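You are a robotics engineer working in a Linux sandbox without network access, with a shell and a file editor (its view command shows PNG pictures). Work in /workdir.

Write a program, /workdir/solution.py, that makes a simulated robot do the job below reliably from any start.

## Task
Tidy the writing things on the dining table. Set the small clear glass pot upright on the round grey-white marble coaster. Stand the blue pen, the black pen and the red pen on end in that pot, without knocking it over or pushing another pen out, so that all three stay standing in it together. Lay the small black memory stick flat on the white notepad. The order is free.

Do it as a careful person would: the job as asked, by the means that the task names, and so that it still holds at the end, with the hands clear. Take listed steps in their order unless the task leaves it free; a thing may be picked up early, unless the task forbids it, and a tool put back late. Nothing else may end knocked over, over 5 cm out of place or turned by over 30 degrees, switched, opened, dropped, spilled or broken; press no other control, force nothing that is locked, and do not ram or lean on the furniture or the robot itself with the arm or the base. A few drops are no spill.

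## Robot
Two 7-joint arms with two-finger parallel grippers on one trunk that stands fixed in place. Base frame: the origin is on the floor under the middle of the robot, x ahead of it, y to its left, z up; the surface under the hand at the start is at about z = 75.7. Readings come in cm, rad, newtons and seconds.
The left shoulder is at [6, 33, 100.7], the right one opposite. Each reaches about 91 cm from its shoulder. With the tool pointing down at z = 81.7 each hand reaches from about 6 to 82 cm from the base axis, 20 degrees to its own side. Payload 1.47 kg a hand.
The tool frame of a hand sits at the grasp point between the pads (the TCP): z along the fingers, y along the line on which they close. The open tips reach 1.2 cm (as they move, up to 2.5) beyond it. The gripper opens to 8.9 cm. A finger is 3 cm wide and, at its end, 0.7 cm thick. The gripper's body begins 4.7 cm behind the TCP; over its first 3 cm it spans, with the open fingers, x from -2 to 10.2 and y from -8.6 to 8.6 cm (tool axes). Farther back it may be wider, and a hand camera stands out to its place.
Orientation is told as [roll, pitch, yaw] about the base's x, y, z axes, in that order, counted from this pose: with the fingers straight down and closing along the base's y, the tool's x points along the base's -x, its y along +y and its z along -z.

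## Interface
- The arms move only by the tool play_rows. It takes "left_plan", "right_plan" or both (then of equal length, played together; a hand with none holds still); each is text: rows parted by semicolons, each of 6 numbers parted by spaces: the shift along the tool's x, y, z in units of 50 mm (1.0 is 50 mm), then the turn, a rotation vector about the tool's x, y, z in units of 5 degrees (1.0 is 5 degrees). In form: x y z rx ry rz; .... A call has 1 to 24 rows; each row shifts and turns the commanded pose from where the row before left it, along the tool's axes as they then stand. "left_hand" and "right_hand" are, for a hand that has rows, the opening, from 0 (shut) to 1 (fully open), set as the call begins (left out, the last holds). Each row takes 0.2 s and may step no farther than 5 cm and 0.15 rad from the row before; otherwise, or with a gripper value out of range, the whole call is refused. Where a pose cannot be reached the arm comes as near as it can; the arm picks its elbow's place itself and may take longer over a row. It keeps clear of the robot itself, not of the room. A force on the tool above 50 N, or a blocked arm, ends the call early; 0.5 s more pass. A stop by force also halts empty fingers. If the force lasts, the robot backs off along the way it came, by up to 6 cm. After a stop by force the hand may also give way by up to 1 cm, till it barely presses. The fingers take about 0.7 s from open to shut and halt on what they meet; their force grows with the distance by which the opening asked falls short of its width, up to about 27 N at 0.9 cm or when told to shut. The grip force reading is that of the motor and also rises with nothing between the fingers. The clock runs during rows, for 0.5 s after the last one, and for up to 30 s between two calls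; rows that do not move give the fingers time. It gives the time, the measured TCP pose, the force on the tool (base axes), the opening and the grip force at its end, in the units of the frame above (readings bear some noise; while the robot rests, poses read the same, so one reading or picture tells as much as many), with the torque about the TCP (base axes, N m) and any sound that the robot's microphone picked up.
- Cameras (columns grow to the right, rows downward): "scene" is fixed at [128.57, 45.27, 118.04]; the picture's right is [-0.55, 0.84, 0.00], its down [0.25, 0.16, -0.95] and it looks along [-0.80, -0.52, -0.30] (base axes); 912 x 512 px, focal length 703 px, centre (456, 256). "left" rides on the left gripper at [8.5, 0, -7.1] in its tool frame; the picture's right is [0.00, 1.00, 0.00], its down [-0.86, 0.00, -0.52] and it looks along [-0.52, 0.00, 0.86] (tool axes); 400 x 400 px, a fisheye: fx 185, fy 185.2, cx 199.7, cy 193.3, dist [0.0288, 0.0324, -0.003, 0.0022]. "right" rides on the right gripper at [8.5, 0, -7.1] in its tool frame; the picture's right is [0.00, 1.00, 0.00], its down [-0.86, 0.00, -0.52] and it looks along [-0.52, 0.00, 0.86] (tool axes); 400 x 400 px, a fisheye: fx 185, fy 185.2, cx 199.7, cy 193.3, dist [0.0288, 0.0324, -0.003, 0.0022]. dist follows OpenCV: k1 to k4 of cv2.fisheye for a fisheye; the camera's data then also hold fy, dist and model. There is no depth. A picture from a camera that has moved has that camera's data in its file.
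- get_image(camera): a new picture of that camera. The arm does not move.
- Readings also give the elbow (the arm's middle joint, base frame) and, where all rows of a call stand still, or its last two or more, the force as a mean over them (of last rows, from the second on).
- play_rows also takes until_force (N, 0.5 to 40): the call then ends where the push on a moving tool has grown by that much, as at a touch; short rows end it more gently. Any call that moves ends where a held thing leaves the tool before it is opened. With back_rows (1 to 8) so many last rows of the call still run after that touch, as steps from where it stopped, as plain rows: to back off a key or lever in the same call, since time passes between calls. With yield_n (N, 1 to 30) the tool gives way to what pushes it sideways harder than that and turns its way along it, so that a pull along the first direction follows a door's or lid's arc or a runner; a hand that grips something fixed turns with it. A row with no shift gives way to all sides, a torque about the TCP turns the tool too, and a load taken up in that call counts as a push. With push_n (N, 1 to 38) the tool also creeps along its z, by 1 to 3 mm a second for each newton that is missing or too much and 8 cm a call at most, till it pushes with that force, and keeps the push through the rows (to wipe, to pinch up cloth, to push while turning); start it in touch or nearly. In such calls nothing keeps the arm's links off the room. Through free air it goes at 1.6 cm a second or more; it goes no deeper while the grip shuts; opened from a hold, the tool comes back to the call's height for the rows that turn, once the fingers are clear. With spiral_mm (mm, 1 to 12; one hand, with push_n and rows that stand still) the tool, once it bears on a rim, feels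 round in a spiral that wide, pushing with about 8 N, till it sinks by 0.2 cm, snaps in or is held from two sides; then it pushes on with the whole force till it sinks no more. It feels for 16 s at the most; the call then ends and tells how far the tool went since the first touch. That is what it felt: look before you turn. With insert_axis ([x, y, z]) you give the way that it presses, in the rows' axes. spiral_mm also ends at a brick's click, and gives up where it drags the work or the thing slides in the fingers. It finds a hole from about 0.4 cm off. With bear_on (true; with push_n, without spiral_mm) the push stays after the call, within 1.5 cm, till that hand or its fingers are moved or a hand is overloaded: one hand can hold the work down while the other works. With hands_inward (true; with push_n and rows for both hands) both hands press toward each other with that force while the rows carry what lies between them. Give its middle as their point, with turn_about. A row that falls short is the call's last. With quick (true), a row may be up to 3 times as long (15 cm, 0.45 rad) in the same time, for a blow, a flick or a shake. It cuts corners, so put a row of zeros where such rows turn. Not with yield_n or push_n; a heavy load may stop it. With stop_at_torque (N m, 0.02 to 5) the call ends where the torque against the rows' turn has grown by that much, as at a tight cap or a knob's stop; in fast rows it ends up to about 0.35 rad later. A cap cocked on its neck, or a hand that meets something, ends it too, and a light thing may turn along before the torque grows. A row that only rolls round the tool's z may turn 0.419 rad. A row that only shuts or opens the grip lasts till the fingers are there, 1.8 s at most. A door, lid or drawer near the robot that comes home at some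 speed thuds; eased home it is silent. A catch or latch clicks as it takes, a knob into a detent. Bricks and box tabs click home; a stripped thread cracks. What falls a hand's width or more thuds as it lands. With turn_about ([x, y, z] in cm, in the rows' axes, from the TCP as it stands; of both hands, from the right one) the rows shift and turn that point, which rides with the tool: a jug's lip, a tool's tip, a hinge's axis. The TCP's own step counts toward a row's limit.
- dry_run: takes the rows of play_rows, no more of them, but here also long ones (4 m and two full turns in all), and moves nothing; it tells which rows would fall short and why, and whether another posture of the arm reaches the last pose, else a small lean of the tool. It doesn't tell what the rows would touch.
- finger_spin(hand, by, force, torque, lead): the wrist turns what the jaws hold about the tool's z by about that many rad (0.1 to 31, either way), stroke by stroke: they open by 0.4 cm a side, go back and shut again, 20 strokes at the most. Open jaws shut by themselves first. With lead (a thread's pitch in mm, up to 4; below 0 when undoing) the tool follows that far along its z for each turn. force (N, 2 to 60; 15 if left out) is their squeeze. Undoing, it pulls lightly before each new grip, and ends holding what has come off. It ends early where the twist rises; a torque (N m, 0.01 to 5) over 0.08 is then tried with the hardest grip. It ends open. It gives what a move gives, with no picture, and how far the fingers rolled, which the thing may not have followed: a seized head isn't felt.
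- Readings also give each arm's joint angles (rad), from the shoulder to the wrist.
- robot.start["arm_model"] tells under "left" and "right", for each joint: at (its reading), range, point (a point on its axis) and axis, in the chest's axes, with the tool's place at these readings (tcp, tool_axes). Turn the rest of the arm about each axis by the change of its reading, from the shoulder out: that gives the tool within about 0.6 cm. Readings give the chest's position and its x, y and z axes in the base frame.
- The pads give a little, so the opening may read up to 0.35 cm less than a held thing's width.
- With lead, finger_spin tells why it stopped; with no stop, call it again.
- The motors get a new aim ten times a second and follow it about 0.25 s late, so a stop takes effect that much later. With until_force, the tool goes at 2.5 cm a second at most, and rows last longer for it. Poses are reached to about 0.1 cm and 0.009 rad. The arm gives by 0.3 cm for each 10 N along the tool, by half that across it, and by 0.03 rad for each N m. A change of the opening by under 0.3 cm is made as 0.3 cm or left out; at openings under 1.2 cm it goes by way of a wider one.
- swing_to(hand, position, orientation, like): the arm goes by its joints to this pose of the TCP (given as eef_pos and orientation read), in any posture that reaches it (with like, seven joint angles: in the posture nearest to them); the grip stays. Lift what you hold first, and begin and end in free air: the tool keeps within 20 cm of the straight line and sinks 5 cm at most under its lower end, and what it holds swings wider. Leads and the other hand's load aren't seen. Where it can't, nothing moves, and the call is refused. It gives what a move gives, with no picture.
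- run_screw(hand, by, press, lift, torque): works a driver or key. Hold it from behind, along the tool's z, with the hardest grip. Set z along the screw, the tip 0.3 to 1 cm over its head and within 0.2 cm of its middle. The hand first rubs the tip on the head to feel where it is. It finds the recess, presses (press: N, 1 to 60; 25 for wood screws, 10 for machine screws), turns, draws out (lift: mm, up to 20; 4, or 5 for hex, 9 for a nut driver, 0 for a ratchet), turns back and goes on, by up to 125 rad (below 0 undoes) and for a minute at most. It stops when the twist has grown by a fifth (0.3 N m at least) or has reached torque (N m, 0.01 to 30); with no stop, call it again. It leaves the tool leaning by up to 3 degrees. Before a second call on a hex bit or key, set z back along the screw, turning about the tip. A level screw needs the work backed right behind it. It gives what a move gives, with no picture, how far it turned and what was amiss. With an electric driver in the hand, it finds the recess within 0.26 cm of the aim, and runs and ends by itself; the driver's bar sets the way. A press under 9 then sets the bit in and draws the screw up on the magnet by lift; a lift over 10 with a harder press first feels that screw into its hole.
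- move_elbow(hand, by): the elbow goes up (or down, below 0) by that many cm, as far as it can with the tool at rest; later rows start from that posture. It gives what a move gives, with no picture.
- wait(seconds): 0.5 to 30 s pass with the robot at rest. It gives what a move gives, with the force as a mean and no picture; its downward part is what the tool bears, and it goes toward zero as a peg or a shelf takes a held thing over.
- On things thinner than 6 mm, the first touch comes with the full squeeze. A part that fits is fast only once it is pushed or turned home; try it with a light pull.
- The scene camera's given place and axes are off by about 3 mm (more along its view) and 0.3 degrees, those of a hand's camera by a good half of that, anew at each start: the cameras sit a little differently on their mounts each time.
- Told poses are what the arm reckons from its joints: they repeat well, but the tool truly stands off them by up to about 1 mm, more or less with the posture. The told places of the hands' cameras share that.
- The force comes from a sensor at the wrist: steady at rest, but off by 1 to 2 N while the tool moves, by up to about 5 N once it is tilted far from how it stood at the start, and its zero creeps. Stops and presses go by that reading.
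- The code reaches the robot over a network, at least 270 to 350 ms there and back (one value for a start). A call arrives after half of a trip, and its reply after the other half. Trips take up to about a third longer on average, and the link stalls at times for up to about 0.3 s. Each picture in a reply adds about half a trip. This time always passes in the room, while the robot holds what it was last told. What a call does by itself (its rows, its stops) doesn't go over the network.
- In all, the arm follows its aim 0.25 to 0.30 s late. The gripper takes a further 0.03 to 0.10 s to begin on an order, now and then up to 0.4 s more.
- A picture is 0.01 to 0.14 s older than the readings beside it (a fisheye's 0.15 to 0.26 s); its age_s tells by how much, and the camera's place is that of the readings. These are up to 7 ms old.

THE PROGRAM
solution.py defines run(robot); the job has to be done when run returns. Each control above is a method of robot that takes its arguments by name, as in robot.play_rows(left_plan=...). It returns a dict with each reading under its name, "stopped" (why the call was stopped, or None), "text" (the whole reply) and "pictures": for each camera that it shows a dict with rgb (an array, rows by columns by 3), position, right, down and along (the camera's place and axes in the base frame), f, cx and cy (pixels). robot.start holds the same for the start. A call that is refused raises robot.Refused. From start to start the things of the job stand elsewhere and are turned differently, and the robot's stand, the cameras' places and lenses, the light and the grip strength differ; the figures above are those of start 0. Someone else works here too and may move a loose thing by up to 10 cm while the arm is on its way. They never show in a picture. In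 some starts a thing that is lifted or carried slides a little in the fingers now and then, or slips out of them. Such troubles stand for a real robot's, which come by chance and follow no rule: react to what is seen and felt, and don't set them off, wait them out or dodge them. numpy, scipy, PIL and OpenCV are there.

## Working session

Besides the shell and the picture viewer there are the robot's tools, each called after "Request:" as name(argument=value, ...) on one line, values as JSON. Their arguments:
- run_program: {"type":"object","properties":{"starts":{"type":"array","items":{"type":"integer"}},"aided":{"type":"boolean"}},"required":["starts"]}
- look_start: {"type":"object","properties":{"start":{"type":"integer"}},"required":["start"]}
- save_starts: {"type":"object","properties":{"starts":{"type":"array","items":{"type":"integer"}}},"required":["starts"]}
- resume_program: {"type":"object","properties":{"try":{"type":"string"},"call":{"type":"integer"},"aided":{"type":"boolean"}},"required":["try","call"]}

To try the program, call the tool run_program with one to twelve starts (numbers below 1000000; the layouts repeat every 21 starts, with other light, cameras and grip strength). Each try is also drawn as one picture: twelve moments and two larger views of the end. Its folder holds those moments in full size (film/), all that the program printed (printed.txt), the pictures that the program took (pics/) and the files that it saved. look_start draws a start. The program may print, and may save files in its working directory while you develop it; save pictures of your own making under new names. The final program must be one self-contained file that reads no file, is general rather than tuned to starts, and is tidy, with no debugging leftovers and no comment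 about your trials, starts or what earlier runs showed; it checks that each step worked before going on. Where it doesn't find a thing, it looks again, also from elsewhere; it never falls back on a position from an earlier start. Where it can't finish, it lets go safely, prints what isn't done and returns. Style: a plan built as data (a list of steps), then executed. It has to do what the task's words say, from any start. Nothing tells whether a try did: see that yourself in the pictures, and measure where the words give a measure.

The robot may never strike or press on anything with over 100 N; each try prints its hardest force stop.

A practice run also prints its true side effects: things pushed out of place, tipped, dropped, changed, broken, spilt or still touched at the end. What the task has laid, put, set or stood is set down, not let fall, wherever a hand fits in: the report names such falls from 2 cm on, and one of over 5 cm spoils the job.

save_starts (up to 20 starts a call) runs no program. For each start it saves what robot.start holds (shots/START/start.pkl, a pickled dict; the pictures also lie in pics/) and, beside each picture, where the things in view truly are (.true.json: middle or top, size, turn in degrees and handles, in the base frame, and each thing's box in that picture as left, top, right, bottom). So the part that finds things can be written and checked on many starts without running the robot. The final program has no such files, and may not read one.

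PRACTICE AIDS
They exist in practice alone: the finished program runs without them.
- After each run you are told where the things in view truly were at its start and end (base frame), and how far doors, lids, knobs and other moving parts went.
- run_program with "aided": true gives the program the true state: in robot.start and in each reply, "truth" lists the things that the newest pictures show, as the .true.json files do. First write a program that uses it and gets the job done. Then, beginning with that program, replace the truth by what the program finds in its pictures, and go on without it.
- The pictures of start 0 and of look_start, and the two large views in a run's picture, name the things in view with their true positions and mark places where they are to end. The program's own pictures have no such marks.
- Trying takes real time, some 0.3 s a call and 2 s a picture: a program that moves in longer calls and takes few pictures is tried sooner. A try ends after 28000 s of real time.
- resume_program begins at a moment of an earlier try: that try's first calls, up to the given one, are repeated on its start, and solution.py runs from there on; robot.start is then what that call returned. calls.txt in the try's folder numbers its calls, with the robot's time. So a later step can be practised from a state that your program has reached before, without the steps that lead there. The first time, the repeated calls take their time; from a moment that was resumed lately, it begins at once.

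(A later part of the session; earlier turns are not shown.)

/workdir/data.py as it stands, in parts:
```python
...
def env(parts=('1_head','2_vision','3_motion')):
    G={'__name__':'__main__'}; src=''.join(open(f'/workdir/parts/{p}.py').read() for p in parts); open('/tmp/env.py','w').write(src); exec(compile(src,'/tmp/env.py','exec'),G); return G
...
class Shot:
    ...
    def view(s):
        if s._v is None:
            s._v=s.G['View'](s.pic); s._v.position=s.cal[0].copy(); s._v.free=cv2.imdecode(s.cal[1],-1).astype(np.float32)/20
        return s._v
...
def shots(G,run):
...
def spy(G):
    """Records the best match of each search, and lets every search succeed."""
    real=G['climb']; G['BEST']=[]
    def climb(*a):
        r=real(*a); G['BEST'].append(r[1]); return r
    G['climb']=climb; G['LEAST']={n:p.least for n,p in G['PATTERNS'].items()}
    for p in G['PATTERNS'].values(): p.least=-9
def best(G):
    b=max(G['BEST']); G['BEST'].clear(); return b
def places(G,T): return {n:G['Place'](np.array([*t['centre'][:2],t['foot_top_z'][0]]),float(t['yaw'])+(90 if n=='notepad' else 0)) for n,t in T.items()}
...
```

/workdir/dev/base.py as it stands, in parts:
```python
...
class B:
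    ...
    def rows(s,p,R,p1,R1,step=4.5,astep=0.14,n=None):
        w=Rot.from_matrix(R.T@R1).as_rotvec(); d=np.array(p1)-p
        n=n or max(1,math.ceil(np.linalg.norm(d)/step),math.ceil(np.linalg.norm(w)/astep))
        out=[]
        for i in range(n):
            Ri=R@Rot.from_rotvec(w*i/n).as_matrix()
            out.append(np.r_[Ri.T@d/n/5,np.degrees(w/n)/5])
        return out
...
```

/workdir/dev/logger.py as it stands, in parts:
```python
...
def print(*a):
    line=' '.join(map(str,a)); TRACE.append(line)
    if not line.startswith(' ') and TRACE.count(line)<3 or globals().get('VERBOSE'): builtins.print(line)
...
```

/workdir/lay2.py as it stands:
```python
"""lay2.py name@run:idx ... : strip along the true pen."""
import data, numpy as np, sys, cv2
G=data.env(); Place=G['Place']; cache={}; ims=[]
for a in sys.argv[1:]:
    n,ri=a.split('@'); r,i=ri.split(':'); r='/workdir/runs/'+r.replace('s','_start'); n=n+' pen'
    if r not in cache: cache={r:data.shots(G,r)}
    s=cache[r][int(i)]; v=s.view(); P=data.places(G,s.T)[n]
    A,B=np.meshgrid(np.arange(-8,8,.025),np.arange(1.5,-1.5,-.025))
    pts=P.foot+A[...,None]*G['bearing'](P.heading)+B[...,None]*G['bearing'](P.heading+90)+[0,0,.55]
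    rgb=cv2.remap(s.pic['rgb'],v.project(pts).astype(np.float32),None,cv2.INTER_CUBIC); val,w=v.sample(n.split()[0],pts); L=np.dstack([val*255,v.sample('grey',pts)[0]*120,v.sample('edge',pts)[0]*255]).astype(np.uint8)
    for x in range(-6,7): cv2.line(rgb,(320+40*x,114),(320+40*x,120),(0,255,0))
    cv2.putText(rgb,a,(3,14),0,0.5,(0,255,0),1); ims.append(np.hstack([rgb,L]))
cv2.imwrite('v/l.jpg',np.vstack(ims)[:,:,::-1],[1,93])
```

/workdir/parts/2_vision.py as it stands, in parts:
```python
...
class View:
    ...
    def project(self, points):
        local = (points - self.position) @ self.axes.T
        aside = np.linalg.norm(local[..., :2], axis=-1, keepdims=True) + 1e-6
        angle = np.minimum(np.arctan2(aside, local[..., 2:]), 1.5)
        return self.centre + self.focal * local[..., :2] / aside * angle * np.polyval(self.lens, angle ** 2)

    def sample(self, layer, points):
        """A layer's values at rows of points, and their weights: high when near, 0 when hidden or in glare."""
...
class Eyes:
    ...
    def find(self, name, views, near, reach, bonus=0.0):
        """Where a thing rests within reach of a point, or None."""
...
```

Request:
run_program(starts=[44,45,46,47,48,49,50,51,52,53,54,55], aided=true)

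```text
start 44: the program ran to its end; ended at 259 s after 121 calls; force stops 0; side effects: none; picture: runs/012_start44/film.png
truly, at the start (base frame, cm): yoghurt pot middle [33.3, 27.2, 79.1], turned -3.0 degrees; marble coaster middle [56.7, 8.2, 76.3], turned -74.0 degrees; pen middle [44.3, -6.7, 76.2], turned -74.0 degrees; pen middle [39.6, 21.8, 76.2], turned -177.0 degrees; pen middle [32.3, -2.3, 76.2], turned 152.0 degrees; memory stick middle [69.8, 9.1, 76.2], turned -88.0 degrees; notepad middle [62.4, -24.0, 76.1], turned -125.0 degrees
truly, at the end (base frame, cm): yoghurt pot middle [57.7, 8.2, 80.3], turned 4.0 degrees; marble coaster middle [56.7, 8.2, 76.3], turned -74.0 degrees; pen middle [59.0, 8.1, 82.9], turned 174.0 degrees; pen middle [58.7, 9.2, 82.7], turned 180.0 degrees; pen middle [58.1, 6.6, 83.0], turned 168.0 degrees; memory stick middle [62.2, -23.8, 77.0], turned -89.0 degrees; notepad middle [62.4, -24.0, 76.1], turned -125.0 degrees; comb middle [75.1, 33.5, 76.0], turned -16.0 degrees; fruit bowl middle [58.7, 63.5, 94.0], turned -53.0 degrees
All done.
cpu 46.455786281

start 45: the program ran to its end; ended at 291 s after 133 calls; force stops 0; side effects: none; picture: runs/012_start45/film.png
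truly, at the start (base frame, cm): yoghurt pot middle [60.9, 22.8, 79.1], turned 62.0 degrees; marble coaster middle [57.4, 7.1, 76.3], turned -64.0 degrees; pen middle [46.8, -16.1, 76.2], turned -165.0 degrees; pen middle [35.2, 11.9, 76.2], turned -53.0 degrees; pen middle [40.0, -6.1, 76.2], turned 146.0 degrees; memory stick middle [73.6, 6.8, 76.2], turned -85.0 degrees; notepad middle [67.6, -26.3, 76.1], turned -139.0 degrees
truly, at the end (base frame, cm): yoghurt pot middle [57.5, 6.9, 80.3], turned 62.0 degrees; marble coaster middle [57.5, 7.1, 76.3], turned -64.0 degrees; pen middle [58.4, 5.5, 83.2], turned -175.0 degrees; pen middle [58.4, 8.1, 82.8], turned 177.0 degrees; pen middle [58.5, 6.8, 82.5], turned -178.0 degrees; memory stick middle [67.7, -26.4, 77.0], turned -85.0 degrees; notepad middle [67.7, -26.3, 76.1], turned -139.0 degrees; comb middle [77.6, 31.4, 76.0], turned -13.0 degrees; fruit bowl middle [59.5, 60.4, 94.0], turned -50.0 degrees
All done.
cpu 47.321907647

start 46: the program ran to its end; ended at 367 s after 168 calls; force stops 0; side effects: none; picture: runs/012_start46/film.png
truly, at the start (base frame, cm): yoghurt pot middle [70.4, 29.4, 79.1], turned -10.0 degrees; marble coaster middle [64.1, 0.6, 76.3], turned 21.0 degrees; pen middle [49.6, -32.0, 76.2], turned -170.0 degrees; pen middle [41.1, 20.0, 76.2], turned -66.0 degrees; pen middle [43.5, -5.3, 76.2], turned -134.0 degrees; memory stick middle [78.5, 1.5, 76.2], turned -96.0 degrees; notepad middle [71.8, -30.3, 76.1], turned 127.0 degrees
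truly, at the end (base frame, cm): yoghurt pot middle [64.3, 0.6, 80.3], turned -11.0 degrees; marble coaster middle [64.1, 0.6, 76.3], turned 21.0 degrees; pen middle [65.4, -0.8, 83.3], turned 14.0 degrees; pen middle [65.0, 1.6, 82.6], turned -168.0 degrees; pen middle [65.6, 0.4, 82.7], turned 12.0 degrees; memory stick middle [71.7, -30.3, 77.0], turned -96.0 degrees; notepad middle [71.8, -30.3, 76.1], turned 127.0 degrees; fruit bowl middle [75.1, 56.9, 94.0], turned -61.0 degrees
the red pen slipped out of the fingers
the right arm was stopped on its way
the black pen slipped out of the fingers
All done.
cpu 65.804451132

start 47: the program ran to its end; ended at 297 s after 138 calls; force stops 0; side effects: none; picture: runs/012_start47/film.png
truly, at the start (base frame, cm): yoghurt pot middle [67.7, 31.9, 79.1], turned -74.0 degrees; marble coaster middle [63.0, 17.3, 76.3], turned -67.0 degrees; pen middle [65.6, -26.3, 76.2], turned -10.0 degrees; pen middle [49.0, 35.8, 76.2], turned 155.0 degrees; pen middle [63.2, 5.0, 76.2], turned 13.0 degrees; memory stick middle [75.2, 3.6, 76.2], turned -95.0 degrees; notepad middle [72.5, -17.1, 76.1], turned -95.0 degrees
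truly, at the end (base frame, cm): yoghurt pot middle [63.8, 17.2, 80.3], turned -83.0 degrees; marble coaster middle [63.0, 17.3, 76.3], turned -67.0 degrees; pen middle [64.3, 18.7, 82.8], turned -161.0 degrees; pen middle [64.7, 16.3, 82.7], turned 180.0 degrees; pen middle [65.2, 17.3, 82.9], turned -176.0 degrees; memory stick middle [72.3, -17.1, 77.0], turned -95.0 degrees; notepad middle [72.5, -17.1, 76.1], turned -95.0 degrees; fruit bowl middle [70.3, 58.9, 94.0], turned -60.0 degrees; comb middle [83.2, 27.3, 76.0], turned -23.0 degrees
All done.
cpu 47.562369657

start 48: the program ran to its end; ended at 262 s after 135 calls; force stops 0; side effects: none; picture: runs/012_start48/film.png
truly, at the start (base frame, cm): yoghurt pot middle [44.6, 33.4, 79.1], turned -119.0 degrees; marble coaster middle [55.0, 6.2, 76.3], turned 96.0 degrees; pen middle [64.5, -27.6, 76.2], turned 15.0 degrees; pen middle [32.0, 25.7, 76.2], turned -149.0 degrees; pen middle [39.6, -7.4, 76.2], turned 85.0 degrees; memory stick middle [73.4, 10.6, 76.2], turned -83.0 degrees; notepad middle [76.6, -15.4, 76.1], turned 99.0 degrees
truly, at the end (base frame, cm): yoghurt pot middle [55.0, 6.2, 80.3], turned -118.0 degrees; marble coaster middle [55.0, 6.2, 76.3], turned 96.0 degrees; pen middle [56.0, 7.2, 82.8], turned 174.0 degrees; pen middle [56.0, 6.1, 82.5], turned 178.0 degrees; pen middle [39.6, -7.4, 76.2], turned 85.0 degrees; memory stick middle [76.6, -15.6, 77.0], turned -84.0 degrees; notepad middle [76.6, -15.4, 76.1], turned 99.0 degrees; comb middle [76.6, 35.4, 76.0], turned -11.0 degrees; fruit bowl middle [57.6, 63.8, 94.0], turned -48.0 degrees
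no clear way to take the red pen
no clear way to take the red pen
Not done: the red pen is not in the pot.
cpu 59.103777794

start 49: the program ran to its end; ended at 261 s after 127 calls; force stops 0; side effects: none; picture: runs/012_start49/film.png
truly, at the start (base frame, cm): yoghurt pot middle [44.4, 10.0, 79.1], turned 100.0 degrees; marble coaster middle [56.9, 9.6, 76.3], turned -7.0 degrees; pen middle [60.0, -20.3, 76.2], turned 113.0 degrees; pen middle [37.5, 19.7, 76.2], turned 10.0 degrees; pen middle [27.9, 3.5, 76.2], turned 161.0 degrees; memory stick middle [71.9, 11.8, 76.2], turned -83.0 degrees; notepad middle [74.7, -17.0, 76.1], turned 0.0 degrees; comb middle [75.0, 36.6, 76.0], turned -11.0 degrees
truly, at the end (base frame, cm): yoghurt pot middle [56.9, 9.5, 80.3], turned 101.0 degrees; marble coaster middle [56.9, 9.6, 76.3], turned -7.0 degrees; pen middle [57.9, 10.5, 82.7], turned 179.0 degrees; pen middle [57.8, 9.2, 82.6], turned 180.0 degrees; pen middle [27.9, 3.5, 76.2], turned 161.0 degrees; memory stick middle [74.7, -17.0, 77.0], turned -83.0 degrees; notepad middle [74.8, -17.0, 76.1], turned 0.0 degrees; comb middle [75.0, 36.6, 76.0], turned -11.0 degrees; fruit bowl middle [56.0, 64.9, 94.0], turned -48.0 degrees
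no clear way to take the red pen
no clear way to take the red pen
Not done: the red pen is not in the pot.
cpu 60.459646818

start 50: the program ran to its end; ended at 487 s after 256 calls; force stops 0; side effects: none; picture: runs/012_start50/film.png
truly, at the start (base frame, cm): yoghurt pot middle [55.3, 31.7, 79.1], turned 140.0 degrees; marble coaster middle [60.9, -2.4, 76.3], turned 150.0 degrees; pen middle [53.4, -35.1, 76.2], turned -174.0 degrees; pen middle [41.5, 9.7, 76.2], turned 67.0 degrees; pen middle [29.3, -22.1, 76.2], turned -171.0 degrees; memory stick middle [75.8, -0.8, 76.2], turned -96.0 degrees; notepad middle [73.9, -30.4, 76.1], turned 35.0 degrees
truly, at the end (base frame, cm): yoghurt pot middle [60.9, -2.5, 80.3], turned 136.0 degrees; marble coaster middle [60.9, -2.4, 76.3], turned 150.0 degrees; pen middle [62.0, -1.3, 83.2], turned -8.0 degrees; pen middle [61.9, -2.6, 82.5], turned 179.0 degrees; pen middle [61.6, -4.1, 83.0], turned -178.0 degrees; memory stick middle [73.7, -30.3, 77.0], turned -96.0 degrees; notepad middle [73.9, -30.4, 76.1], turned 35.0 degrees; fruit bowl middle [72.4, 54.6, 94.0], turned -61.0 degrees; comb middle [84.5, 22.6, 76.0], turned -24.0 degrees
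the blue pen slipped out of the fingers
could not get hold of the red pen
could not get hold of the red pen
All done.
cpu 86.522806056

start 51: the program ran to its end; ended at 284 s after 131 calls; force stops 0; side effects: none; picture: runs/012_start51/film.png
truly, at the start (base frame, cm): yoghurt pot middle [53.3, 27.0, 79.1], turned 23.0 degrees; marble coaster middle [51.6, 6.1, 76.3], turned 51.0 degrees; pen middle [48.6, -35.1, 76.2], turned -96.0 degrees; pen middle [37.9, 25.2, 76.2], turned -29.0 degrees; pen middle [31.4, -0.6, 76.2], turned -107.0 degrees; memory stick middle [73.6, -3.9, 76.2], turned -91.0 degrees; notepad middle [66.5, -34.9, 76.1], turned 51.0 degrees; fruit bowl middle [65.0, 50.9, 94.0], turned -56.0 degrees
truly, at the end (base frame, cm): yoghurt pot middle [51.4, 6.1, 80.3], turned 21.0 degrees; marble coaster middle [51.6, 6.1, 76.3], turned 51.0 degrees; pen middle [52.2, 4.6, 83.0], turned -175.0 degrees; pen middle [52.3, 6.9, 82.7], turned -179.0 degrees; pen middle [52.4, 5.8, 82.5], turned -178.0 degrees; memory stick middle [66.5, -35.0, 77.0], turned -90.0 degrees; notepad middle [66.5, -34.9, 76.1], turned 51.0 degrees; fruit bowl middle [65.0, 50.9, 94.0], turned -56.0 degrees
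All done.
cpu 45.863819591

start 52: the program ran to its end; ended at 259 s after 124 calls; force stops 0; side effects: none; picture: runs/012_start52/film.png
truly, at the start (base frame, cm): yoghurt pot middle [55.6, 33.7, 79.1], turned 174.0 degrees; marble coaster middle [59.2, 13.6, 76.3], turned 13.0 degrees; pen middle [46.5, -9.4, 76.2], turned 5.0 degrees; pen middle [41.2, 13.2, 76.2], turned 155.0 degrees; pen middle [31.7, 2.1, 76.2], turned -84.0 degrees; memory stick middle [71.9, 15.0, 76.2], turned -84.0 degrees; notepad middle [67.0, -13.3, 76.1], turned 102.0 degrees
truly, at the end (base frame, cm): yoghurt pot middle [59.2, 13.6, 80.3], turned 174.0 degrees; marble coaster middle [59.2, 13.6, 76.3], turned 13.0 degrees; pen middle [60.1, 12.6, 82.7], turned -179.0 degrees; pen middle [60.2, 13.8, 82.5], turned -179.0 degrees; pen middle [60.0, 14.9, 82.9], turned 175.0 degrees; memory stick middle [67.0, -13.1, 77.0], turned -87.0 degrees; notepad middle [67.0, -13.3, 76.1], turned 102.0 degrees; comb middle [75.5, 39.8, 76.0], turned -12.0 degrees; fruit bowl middle [56.9, 68.4, 94.0], turned -49.0 degrees
All done.
cpu 46.082476446

start 53: the program ran to its end; ended at 257 s after 122 calls; force stops 0; side effects: none; picture: runs/012_start53/film.png
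truly, at the start (base frame, cm): yoghurt pot middle [53.3, 33.1, 79.1], turned 121.0 degrees; marble coaster middle [60.7, 6.6, 76.3], turned -88.0 degrees; pen middle [45.2, -30.2, 76.2], turned 177.0 degrees; pen middle [45.2, 22.5, 76.2], turned 99.0 degrees; pen middle [30.6, 19.8, 76.2], turned -115.0 degrees; memory stick middle [73.4, 5.1, 76.2], turned -94.0 degrees; notepad middle [66.2, -23.1, 76.1], turned -117.0 degrees
truly, at the end (base frame, cm): yoghurt pot middle [60.5, 6.5, 80.3], turned 121.0 degrees; marble coaster middle [60.7, 6.6, 76.3], turned -88.0 degrees; pen middle [61.5, 7.9, 83.2], turned -5.0 degrees; pen middle [61.5, 6.7, 82.5], turned 177.0 degrees; pen middle [61.4, 5.5, 82.7], turned 177.0 degrees; memory stick middle [66.1, -23.3, 77.0], turned -95.0 degrees; notepad middle [66.2, -23.1, 76.1], turned -117.0 degrees; fruit bowl middle [67.3, 60.2, 94.0], turned -59.0 degrees; comb middle [80.9, 28.9, 76.0], turned -22.0 degrees; lip balm middle [88.0, -18.2, 77.2], turned -94.0 degrees
All done.
cpu 46.786472019

start 54: the program ran to its end; ended at 262 s after 128 calls; force stops 0; side effects: none; picture: runs/012_start54/film.png
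truly, at the start (base frame, cm): yoghurt pot middle [58.4, 20.3, 79.1], turned -160.0 degrees; marble coaster middle [45.9, 11.9, 76.3], turned 2.0 degrees; pen middle [44.6, -6.3, 76.2], turned 55.0 degrees; pen middle [34.2, 21.6, 76.2], turned 97.0 degrees; pen middle [32.9, 7.8, 76.2], turned 90.0 degrees; memory stick middle [74.4, 10.2, 76.2], turned -95.0 degrees; notepad middle [61.3, -18.1, 76.1], turned -65.0 degrees
truly, at the end (base frame, cm): yoghurt pot middle [45.9, 12.1, 80.3], turned -159.0 degrees; marble coaster middle [45.9, 11.9, 76.3], turned 2.0 degrees; pen middle [46.8, 13.1, 82.6], turned -175.0 degrees; pen middle [47.0, 11.8, 82.5], turned -174.0 degrees; pen middle [32.9, 7.8, 76.2], turned 90.0 degrees; memory stick middle [61.2, -18.2, 77.0], turned -95.0 degrees; notepad middle [61.3, -18.1, 76.1], turned -65.0 degrees; comb middle [82.4, 33.9, 76.0], turned -23.0 degrees; fruit bowl middle [69.6, 65.5, 94.0], turned -60.0 degrees
no clear way to take the red pen
no clear way to take the red pen
Not done: the red pen is not in the pot.
cpu 56.932842195

start 55: the program ran to its end; ended at 314 s after 156 calls; force stops 0; side effects: none; picture: runs/012_start55/film.png
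truly, at the start (base frame, cm): yoghurt pot middle [54.8, 24.3, 79.1], turned -149.0 degrees; marble coaster middle [59.6, -0.9, 76.3], turned 82.0 degrees; pen middle [52.6, -23.6, 76.2], turned 88.0 degrees; pen middle [43.4, 18.1, 76.2], turned 168.0 degrees; pen middle [33.2, 7.8, 76.2], turned 26.0 degrees; memory stick middle [73.3, 0.2, 76.2], turned -95.0 degrees; notepad middle [69.4, -30.9, 76.1], turned -108.0 degrees
truly, at the end (base frame, cm): yoghurt pot middle [60.4, -0.6, 80.3], turned -158.0 degrees; marble coaster middle [59.6, -0.9, 76.3], turned 82.0 degrees; pen middle [61.4, -0.2, 82.5], turned -179.0 degrees; pen middle [61.3, -1.5, 82.6], turned -179.0 degrees; pen middle [59.8, 0.9, 84.3], turned -167.0 degrees; memory stick middle [69.5, -31.0, 77.0], turned -96.0 degrees; notepad middle [69.4, -30.9, 76.1], turned -108.0 degrees; fruit bowl middle [68.5, 55.4, 94.0], turned -60.0 degrees; comb middle [81.4, 23.8, 76.0], turned -23.0 degrees
no clear way to take the red pen
no clear way to take the red pen
Not done: the red pen is not in the pot.
cpu 67.765468783
```

```bash
cd /workdir && for s in 48 49 54 55 50; do echo == $s; grep "find red\|find_potted red\|^[a-z]" runs/012_start$s/trace.txt | head -14 | cut -c1-150; done
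```

```text
== 48
      ~ find red pen ([106.68, 24.2, 75.7], 7.1, 0.0) [0.67, 0.66, 0.63, 0.6]
no clear way to take the red pen
no clear way to take the red pen
no clear way to take the red pen
no clear way to take the red pen
no clear way to take the red pen
no clear way to take the red pen
no clear way to take the red pen
no clear way to take the red pen
no clear way to take the red pen
cpu 59.103777794
== 49
      ~ find red pen ([104.74, 25.25, 75.7], 4.0, 0.0) [0.7, 0.63, 0.63, 0.55]
no clear way to take the red pen
no clear way to take the red pen
no clear way to take the red pen
no clear way to take the red pen
no clear way to take the red pen
no clear way to take the red pen
no clear way to take the red pen
no clear way to take the red pen
no clear way to take the red pen
cpu 60.459646818
== 54
      ~ find red pen ([93.65, 3.42, 75.7], 88.9, 0.0) [0.62, 0.51, 0.51, 0.44]
no clear way to take the red pen
no clear way to take the red pen
no clear way to take the red pen
no clear way to take the red pen
no clear way to take the red pen
no clear way to take the red pen
no clear way to take the red pen
no clear way to take the red pen
no clear way to take the red pen
cpu 56.932842195
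== 55
      ~ find red pen ([33.05, 7.82, 75.7], 26.0, 0.0) [0.77, 0.69, 0.64, 0.62]
      ~ find red pen ([33.08, 7.82, 75.7], 27.5, 0.0) [1.06, 1.05, 0.91, 0.89]
      ~ find red pen ([33.14, 7.76, 75.7], 26.0, 0.0) [1.15, 1.15, 0.89, 0.88]
      ~ find red pen ([33.13, 7.79, 75.7], 25.7, 0.0) [1.23, 1.23, 0.93, 0.9]
      ~ find_potted red pen None [-3.7, -3.75]
      ~ find red pen None [0.63, 0.59, 0.56, 0.53]
      ~ find red pen ([66.95, -1.68, 76.55], 342.6, -0.14) [0.76, 0.69, 0.69, 0.67]
no clear way to take the red pen
no clear way to take the red pen
no clear way to take the red pen
no clear way to take the red pen
no clear way to take the red pen
no clear way to take the red pen
no clear way to take the red pen
== 50
      ~ find red pen ([27.26, -22.49, 75.7], 8.6, 0.0) [0.82, 0.74, 0.74, 0.65]
the blue pen slipped out of the fingers
      ~ find red pen ([27.34, -22.58, 75.7], 7.8, 0.0) [0.88, 0.85, 0.85, 0.81]
      ~ find red pen ([27.69, -22.49, 75.7], 8.1, 0.0) [0.82, 0.8, 0.78, 0.67]
      ~ find red pen ([27.59, -22.52, 75.7], 7.5, 0.0) [0.87, 0.81, 0.8, 0.77]
      ~ find red pen ([27.56, -22.52, 75.7], 7.5, 0.0) [0.83, 0.82, 0.82, 0.67]
      ~ find red pen ([27.5, -22.55, 75.7], 8.1, 0.0) [0.86, 0.8, 0.8, 0.65]
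could not get hold of the red pen
      ~ find red pen ([27.34, -22.55, 75.7], 10.7, 0.0) [0.87, 0.77, 0.77, 0.65]
      ~ find red pen ([27.37, -22.55, 75.7], 8.3, 0.0) [0.89, 0.84, 0.84, 0.66]
      ~ find red pen ([27.4, -22.55, 75.7], 8.0, 0.0) [0.85, 0.85, 0.84, 0.65]
      ~ find red pen ([27.41, -22.55, 75.7], 7.7, 0.0) [0.84, 0.83, 0.83, 0.64]
      ~ find red pen ([27.43, -22.55, 75.7], 8.3, 0.0) [0.84, 0.84, 0.84, 0.65]
could not get hold of the red pen
```

```bash
cd /workdir && OMP_NUM_THREADS=1 python - <<'EOF'
import data, numpy as np, cv2
G=data.env(); rows=[]
for r in (48,49,54):
    S=[s for s in data.shots(G,f'/workdir/runs/012_start{r}') if s.tag in('start','survey')]; T={}
    for s in S[::-1]: T.update(s.T)
    P=data.places(G,T)['red pen']; row=[]
    for s in S:
        v=s.view(); A,B=np.meshgrid(np.linspace(-8,8,200),np.linspace(3,-3,75)); pts=P.foot+A[...,None]*G['bearing'](P.heading)+B[...,None]*G['bearing'](P.heading+90)+[0,0,.55]
        rgb=cv2.remap(s.pic['rgb'],v.project(pts).astype(np.float32),None,cv2.INTER_CUBIC); val,w=v.sample('red',pts); L=np.dstack([val*255]*3).astype(np.uint8); L[w==0]//=2; L[w==0,1]=90
        cv2.putText(L,f'{r}:{s.i} w{w.max():.3f}',(3,12),0,0.45,(0,255,0),1); row.append(np.vstack([rgb,L]))
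    rows.append(np.hstack(row))
    E=G['Eyes']({}); data.spy(G) if 'BEST' not in G else 0; p=E.find('red pen',[s.view() for s in S],P.foot,3.); print(p,data.best(G))
cv2.imwrite('v/l.jpg',np.vstack(rows)[:,:,::-1],[1,93])
EOF
cp v/l.jpg v/m.jpg; grep -n "pic.*red" runs/012_start50/trace.txt | head -3; grep -v "pic[0-9]" runs/012_start50/trace.txt | sed -e 's/ q \[[^]]*\]//' | cut -c1-200 | grep -A22 -m1 "take:red"
```

```text
Place(foot=array([39.46753155, -7.38546845, 75.7       ]), heading=np.float64(84.5), slope=np.float64(0.0)) 0.6013104654154646
Place(foot=array([26.40853155,  4.12503155, 75.7       ]), heading=np.float64(341.7), slope=np.float64(0.0)) 0.5744813612415944
Place(foot=array([33.33603155,  7.72453155, 75.7       ]), heading=np.float64(90.5), slope=np.float64(0.0)) 0.572089223408633
213:  #128 pic44 left look<take:red<stand:red
218:  #132 pic45 left look<take:red<stand:red
222:  #135 pic46 left look<take:red<stand:red
  #124 t261.7 r grip<park<begin<take:red<stand:red [51.97, -32.98, 103.66] w8.87 F[0.4, 0.4, -0.1]
  #125 t264.5 l swing<travel<begin<take:red<stand:red [48.42, 4.44, 100.91] w8.87 F[0.0, 0.2, 0.2] dq 0.02
  REFUSED swing_to swing<travel<begin<take:red<stand:red it found no way there; nothing moved {'hand': 'left', 'position': [22.86, -23.15, 87.35], 'orientation': [-0.0, 0.17, -2.99], 'like': [1.34, 0.
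  #127 t270.0 l swing<travel<begin<take:red<stand:red [23.13, -23.09, 87.39] w8.87 F[0.5, 0.4, -0.8] dq 0.27
      ~ find red pen ([27.34, -22.58, 75.7], 7.8, 0.0) [0.88, 0.85, 0.85, 0.81]
  #129 t273.5 l slide<feel<take:red<stand:red [23.1, -23.15, 87.2] w2.96 F[0.4, 0.3, 0.3]
  REFUSED swing_to swing<travel<begin<take:red<stand:red it found no way there; nothing moved {'hand': 'left', 'position': [22.94, -23.18, 87.35], 'orientation': [-0.0, 0.17, -3.01], 'like': [1.31, 0.
  #131 t276.6 l swing<travel<begin<take:red<stand:red [23.02, -23.17, 87.38] w2.99 F[0.2, 0.1, -0.2] dq 0.03
      ~ find red pen ([27.69, -22.49, 75.7], 8.1, 0.0) [0.82, 0.8, 0.78, 0.67]
  #133 t279.1 l slide<feel<take:red<stand:red [23.03, -23.17, 87.36] w2.99 F[0.2, 0.1, -0.2]
  #134 t280.4 l swing<travel<begin<take:red<stand:red [23.31, -23.12, 87.36] w2.96 F[0.3, 0.0, -0.1] dq 0.03
      ~ find red pen ([27.59, -22.52, 75.7], 7.5, 0.0) [0.87, 0.81, 0.8, 0.77]
  #136 t283.1 l slide<feel<take:red<stand:red [23.3, -23.1, 86.87] w2.96 F[0.2, -0.1, 0.2]
  #137 t284.2 l slide<rise<take:red<stand:red [23.3, -23.09, 87.43] w2.99 F[0.2, 0.4, -0.1]
  #138 t285.4 l swing<travel<begin<take:red<stand:red [23.14, -23.16, 87.4] w2.99 F[0.1, 0.0, -0.1] dq 0.04
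      ~ find red pen ([27.56, -22.52, 75.7], 7.5, 0.0) [0.83, 0.82, 0.82, 0.67]
  #140 t287.9 l slide<feel<take:red<stand:red [23.18, -23.14, 87.28] w2.96 F[0.2, -0.3, -0.1]
  REFUSED swing_to swing<travel<begin<take:red<stand:red it found no way there; nothing moved {'hand': 'left', 'position': [23.15, -23.1, 87.35], 'orientation': [0.0, 0.17, -3.01], 'like': [1.3, 0.47,
  #142 t290.6 l swing<travel<begin<take:red<stand:red [23.19, -22.97, 87.31] w2.96 F[0.3, 0.6, -0.4] dq 0.17
      ~ find red pen ([27.5, -22.55, 75.7], 8.1, 0.0) [0.86, 0.8, 0.8, 0.65]
  #144 t293.1 l slide<feel<take:red<stand:red [23.17, -23.01, 87.36] w2.99 F[0.0, 0.8, -0.1]
could not get hold of the red pen
  #145 t294.2 l slide<rise<recover [23.15, -22.99, 89.66] w2.96 F[-0.1, -0.2, -0.6]
```

View /workdir/v/m.jpg

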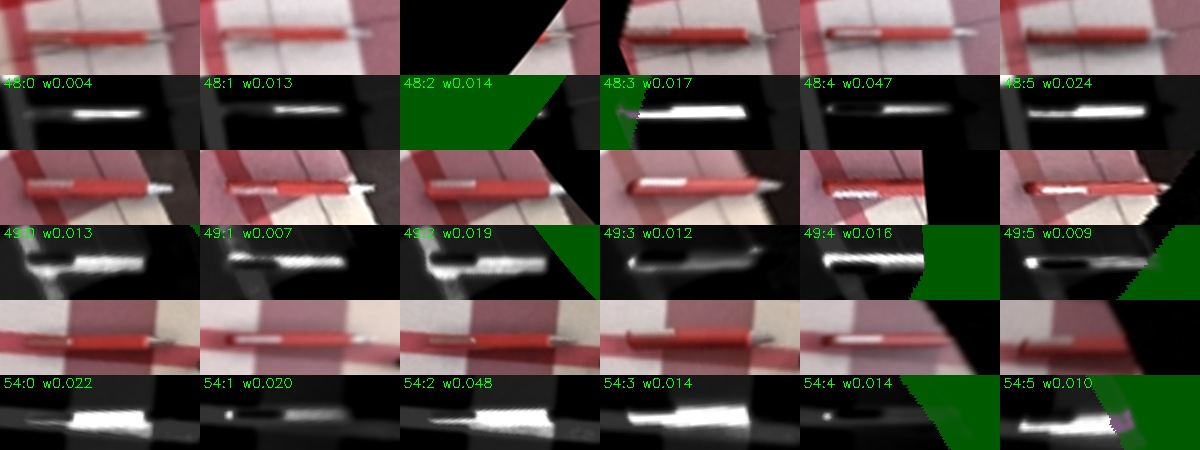

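```bash
cd /workdir && OMP_NUM_THREADS=1 python lay2.py red@012s50:46 red@012s50:47 red@012s50:48 red@012s50:58 red@012s50:59 red@012s50:60; cp v/l.jpg v/m.jpg; grep "find red" runs/012_start50/trace.txt | tail -8 | cut -c1-150; for s in 55 44 47; do echo == $s; grep -v "pic[0-9]" runs/012_start$s/trace.txt | sed -e 's/ q \[[^]]*\]//' | awk '/insert<stand/{n++} n>=6' | grep -A28 -m1 "find_held" | cut -c1-170; done
```

```text
      ~ find red pen ([27.48, -22.65, 75.7], 9.1, 0.0) [0.95, 0.83, 0.83, 0.66]
      ~ find red pen ([27.51, -22.58, 75.7], 11.6, 0.0) [1.02, 0.88, 0.88, 0.77]
      ~ find red pen ([27.58, -22.65, 75.7], 10.2, 0.0) [0.89, 0.85, 0.85, 0.77]
      ~ find red pen ([27.49, -22.7, 75.7], 9.4, 0.0) [0.92, 0.88, 0.88, 0.81]
      ~ find red pen ([29.34, -22.29, 75.7], 190.9, 0.0) [1.0, 0.84, 0.82, 0.77]
      ~ find red pen ([29.37, -22.32, 75.7], 192.3, 0.0) [0.81, 0.81, 0.81, 0.69]
      ~ find red pen ([29.33, -22.2, 75.7], 190.6, 0.0) [0.85, 0.85, 0.82, 0.67]
      ~ find red pen ([29.33, -22.27, 75.7], 191.5, 0.0) [0.85, 0.85, 0.8, 0.72]
== 55
      ~ find_held red pen ([9.89, 0.0, 4.08], [-0.98, 0.0, -0.18], True) [1.52]
   red pen right [ 0.   10.    0.01  0.  ]
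  #112 t228.6 r slide<feel<insert<stand:red [59.7, 0.96, 95.7] w1.07 F[0.6, -0.3, 0.3]
        * ('pen', 2) [61.1, 0.9, 90.9] -178.0 80 [84.9, 96.9]  in tool [ 4.02 -0.04  2.97]
      ~ find_held red pen ([9.95, 0.0, 4.03], [-0.98, 0.0, -0.18], True) [1.37]
      ~ find pot ([59.57, -0.82, 76.9], 0.0, 0.0) [0.64, 0.64, 0.19, 0.19]
   red pen right [ 0.   10.    0.01  0.  ]
  #115 t233.2 r slide<feel<insert<stand:red [58.95, 0.92, 91.67] w1.07 F[0.8, 0.1, -0.2] STOP stopped in row 13 (right hand): the force on the tool changed by as much as 
        * ('pen', 2) [60.3, 0.9, 86.9] 178.0 79 [80.9, 92.9]  in tool [ 3.98 -0.03  2.95]
  #116 t236.1 r slide<insert<stand:red [60.64, 0.91, 101.01] w1.07 F[0.5, -0.1, -0.1]
        * ('pen', 2) [62.0, 0.9, 96.2] 178.0 79 [90.2, 102.2]  in tool [ 4.02 -0.02  2.97]
  #117 t238.2 r swing<travel<begin<stand:red [60.63, 0.95, 100.97] w1.07 F[0.5, -0.1, 0.1] dq 0.01
      ~ find_held red pen ([10.21, 0.0, 4.0], [-0.99, 0.0, -0.17], True) [1.48]
   red pen right [ 0.   10.    0.01  0.  ]
  #120 t242.5 r slide<feel<insert<stand:red [59.66, 0.93, 95.91] w1.07 F[0.3, -0.1, 0.0]
        * ('pen', 2) [61.1, 0.9, 91.1] -178.0 80 [85.1, 97.1]  in tool [ 4.05 -0.02  2.97]
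      ~ find_held red pen ([10.23, 0.0, 4.13], [-0.98, 0.0, -0.18], True) [1.57]
      ~ find pot ([59.62, -0.81, 76.9], 0.0, 0.0) [0.63, 0.63, 0.18, 0.17]
   red pen right [ 0.   10.    0.01  0.  ]
  #123 t247.8 r slide<feel<insert<stand:red [58.67, 0.89, 89.92] w1.07 F[0.2, 0.0, 0.4]
        * ('yoghurt pot', 0) [60.4, -0.6, 80.3] -158.0 0 [76.9, 83.7] 
        * ('pen', 0) [61.4, -0.2, 82.5] 180.0 58 [77.2, 87.9]  in tool [ 5.99 -1.06  5.17]
        * ('pen', 1) [61.3, -1.5, 82.6] 180.0 62 [77.1, 88.1]  in tool [ 5.93 -2.36  5.05]
        * ('pen', 2) [60.0, 0.8, 85.1] -180.0 79 [79.1, 91.1]  in tool [ 4.04 -0.07  2.94]
  #124 t249.3 r slide<feel<insert<stand:red [58.59, 0.9, 89.81] w1.07 F[0.1, 0.0, 0.5] STOP stopped in row 3 (right hand): the force on the tool changed by as much as was
  #125 t251.0 r grip<let_go<stand:red [58.6, 0.89, 89.81] w2.4 F[0.3, 0.1, 0.3]
        * ('pen', 2) [59.8, 0.9, 84.4] -165.0 83 [78.3, 90.4]  in tool [4.64 0.03 3.03]
  #126 t253.7 r slide<stand:red [55.76, 0.89, 100.41] w2.4 F[0.4, 0.0, 0.2]
  #127 t257.2 r swing<travel<begin<look_down_on<inspect:pot [56.02, -6.72, 90.05] w2.4 F[0.3, 0.2, 0.3] dq 0.06
== 44
      ~ find_held red pen ([10.1, 0.0, 3.93], [-0.99, 0.0, -0.17], True) [1.5]
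   red pen right [ 0.   10.    0.16  0.  ]
  #109 t231.5 r slide<feel<insert<stand:red [56.86, 7.02, 95.92] w1.08 F[-0.3, -0.2, -0.5]
        * ('pen', 2) [58.2, 7.0, 91.0] 180.0 80 [85.0, 97.0]  in tool [ 4.18 -0.03  2.92]
      ~ find_held red pen ([9.99, 0.0, 3.87], [-0.99, 0.0, -0.16], True) [1.85]
      ~ find pot ([56.84, 8.34, 76.9], 0.0, 0.0) [0.62, 0.62, 0.18, 0.17]
   red pen right [ 0.   10.    0.16  0.  ]
  #112 t237.1 r slide<feel<insert<stand:red [55.73, 7.06, 89.66] w1.08 F[-0.4, -0.3, -0.1]
        * ('yoghurt pot', 0) [57.7, 8.2, 80.3] 4.0 0 [76.9, 83.7] 
        * ('pen', 0) [58.8, 8.0, 82.6] -179.0 60 [77.1, 88.1]  in tool [5.68 0.92 5.2 ]
        * ('pen', 1) [58.7, 9.2, 82.7] -179.0 61 [77.1, 88.2]  in tool [5.62 2.12 5.08]
        * ('pen', 2) [57.2, 7.0, 84.8] 180.0 81 [78.7, 90.8]  in tool [ 4.12 -0.07  2.97]
  #113 t239.9 r slide<feel<insert<stand:red [55.55, 7.07, 88.2] w1.08 F[-0.1, 0.0, 0.1] STOP stopped in row 10 (right hand): the force on the tool changed by as much as w
        * ('pen', 0) [59.0, 8.1, 82.8] 176.0 68 [77.1, 88.6]  in tool [3.98 1.01 5.02]
        * ('pen', 2) [57.0, 7.0, 83.3] 179.0 81 [77.3, 89.3]  in tool [ 4.16 -0.09  2.97]
  #114 t241.2 r grip<let_go<stand:red [55.54, 7.06, 88.19] w2.42 F[-0.3, -0.2, -0.3]
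        * ('pen', 2) [58.1, 6.6, 83.0] 168.0 69 [77.2, 88.8]  in tool [ 4.07 -0.47  4.11]
  #115 t244.1 r slide<stand:red [52.72, 7.05, 98.66] w2.42 F[-0.4, -0.4, -0.3]
  #116 t247.4 r swing<travel<begin<look_down_on<inspect:pot [53.23, 2.43, 89.96] w2.42 F[-0.2, -0.6, -0.2] dq 0.06
      ~ find coaster ([56.65, 8.39, 75.7], 0.0, 0.0) [0.48, 0.48, 0.23, 0.22]
      ~ find pot ([57.77, 8.32, 76.9], 0.0, 0.0) [0.69, 0.14, 0.14, 0.13]
      ~ find_potted blue pen ([56.06, 8.53, 77.4], [0.49, -0.04, 0.87], True) [46.58, 28.9]
      ~ find_potted black pen ([55.74, 9.28, 77.4], [0.5, 0.0, 0.86], True) [52.94, 38.36]
      ~ find_potted red pen ([55.65, 7.56, 77.4], [0.41, -0.12, 0.9], True) [14.99, 7.08]
  #118 t252.2 r swing<travel<begin<look_down_on<inspect:stick [56.55, -27.16, 89.96] w2.42 F[-0.2, -0.2, -0.1] dq 0.12
      ~ find notepad ([62.47, -23.72, 75.7], 144.9, 0.0) [1.04, 1.04, 0.45, 0.43]
      ~ find stick ([62.33, -23.72, 76.5], 272.0, 0.0) [1.39, 1.39, 1.2, 0.96]
  #120 t257.2 r swing<travel<begin<park [51.99, -32.91, 103.75] w2.42 F[-0.2, -0.2, -0.1] dq 0.10
  #121 t258.9 r grip<park [51.98, -32.9, 103.63] w8.89 F[-0.4, -0.4, -0.1]
== 47
      ~ find_held blue pen ([9.95, 0.0, 4.11], [-0.98, 0.0, -0.18], True) [1.74]
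   blue pen right [ 0.   10.    0.09  0.  ]
  #118 t256.3 r slide<feel<insert<stand:blue [63.08, 18.56, 95.7] w1.08 F[0.5, 0.1, 1.7]
        * ('pen', 0) [64.5, 18.4, 90.8] -179.0 80 [84.8, 96.8]  in tool [ 4.08 -0.15  3.06]
      ~ find_held blue pen ([9.95, 0.0, 4.11], [-0.98, 0.0, -0.18], True) [1.73]
      ~ find pot ([62.7, 17.17, 76.9], 0.0, 0.0) [0.69, 0.69, 0.2, 0.17]
   blue pen right [ 0.   10.    0.09  0.  ]
  #121 t261.1 r slide<feel<insert<stand:blue [62.32, 18.38, 91.56] w1.08 F[0.6, -0.1, 1.6] STOP stopped in row 13 (right hand): the force on the tool changed by as much a
        * ('yoghurt pot', 0) [63.3, 17.2, 80.3] -79.0 0 [76.9, 83.7] 
        * ('pen', 0) [63.8, 18.2, 86.7] -179.0 80 [80.7, 92.7]  in tool [ 4.02 -0.17  3.1 ]
        * ('pen', 1) [64.2, 16.1, 82.7] 177.0 61 [77.2, 88.2] 
        * ('pen', 2) [64.4, 17.3, 82.5] 177.0 57 [77.1, 87.9] 
  #122 t264.0 r slide<insert<stand:blue [63.96, 18.47, 100.97] w1.08 F[0.4, 0.2, 1.5]
        * ('pen', 0) [65.4, 18.3, 96.1] -180.0 80 [90.1, 102.1]  in tool [ 4.05 -0.16  3.07]
  #123 t265.8 r swing<travel<begin<stand:blue [63.96, 18.46, 100.92] w1.08 F[0.5, 0.1, 1.5] dq 0.00
      ~ find_held blue pen ([9.9, 0.0, 4.02], [-0.98, 0.0, -0.18], True) [1.79]
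   blue pen right [ 0.   10.    0.09  0.  ]
  #126 t270.1 r slide<feel<insert<stand:blue [63.1, 18.49, 95.81] w1.08 F[0.4, 0.1, 1.7]
        * ('pen', 0) [64.6, 18.3, 91.0] 180.0 80 [85.0, 97.0]  in tool [ 4.   -0.19  3.07]
      ~ find_held blue pen ([9.95, 0.0, 4.18], [-0.98, 0.0, -0.19], True) [1.71]
      ~ find pot ([63.21, 17.26, 76.9], 0.0, 0.0) [0.7, 0.7, 0.19, 0.19]
   blue pen right [ 0.   10.    0.09  0.  ]
  #129 t275.7 r slide<feel<insert<stand:blue [61.99, 18.44, 89.58] w1.08 F[0.5, 0.0, 1.7]
        * ('yoghurt pot', 0) [63.9, 17.2, 80.3] -83.0 0 [76.9, 83.7] 
        * ('pen', 0) [63.5, 18.3, 84.7] -180.0 80 [78.7, 90.7]  in tool [ 4.03 -0.13  3.14]
        * ('pen', 1) [64.7, 16.1, 82.7] 177.0 61 [77.1, 88.2]  in tool [ 5.48 -2.33  4.97]
        * ('pen', 2) [65.1, 17.3, 82.6] 176.0 59 [77.2, 88.1]  in tool [ 5.43 -1.13  5.38]
  #130 t278.6 r slide<feel<insert<stand:blue [61.69, 18.46, 88.1] w1.08 F[0.8, 0.1, 2.2] STOP stopped in row 10 (right hand): the force on the tool changed by as much as 
        * ('pen', 0) [63.2, 18.3, 83.3] -180.0 80 [77.3, 89.3]  in tool [ 3.96 -0.16  3.1 ]
```

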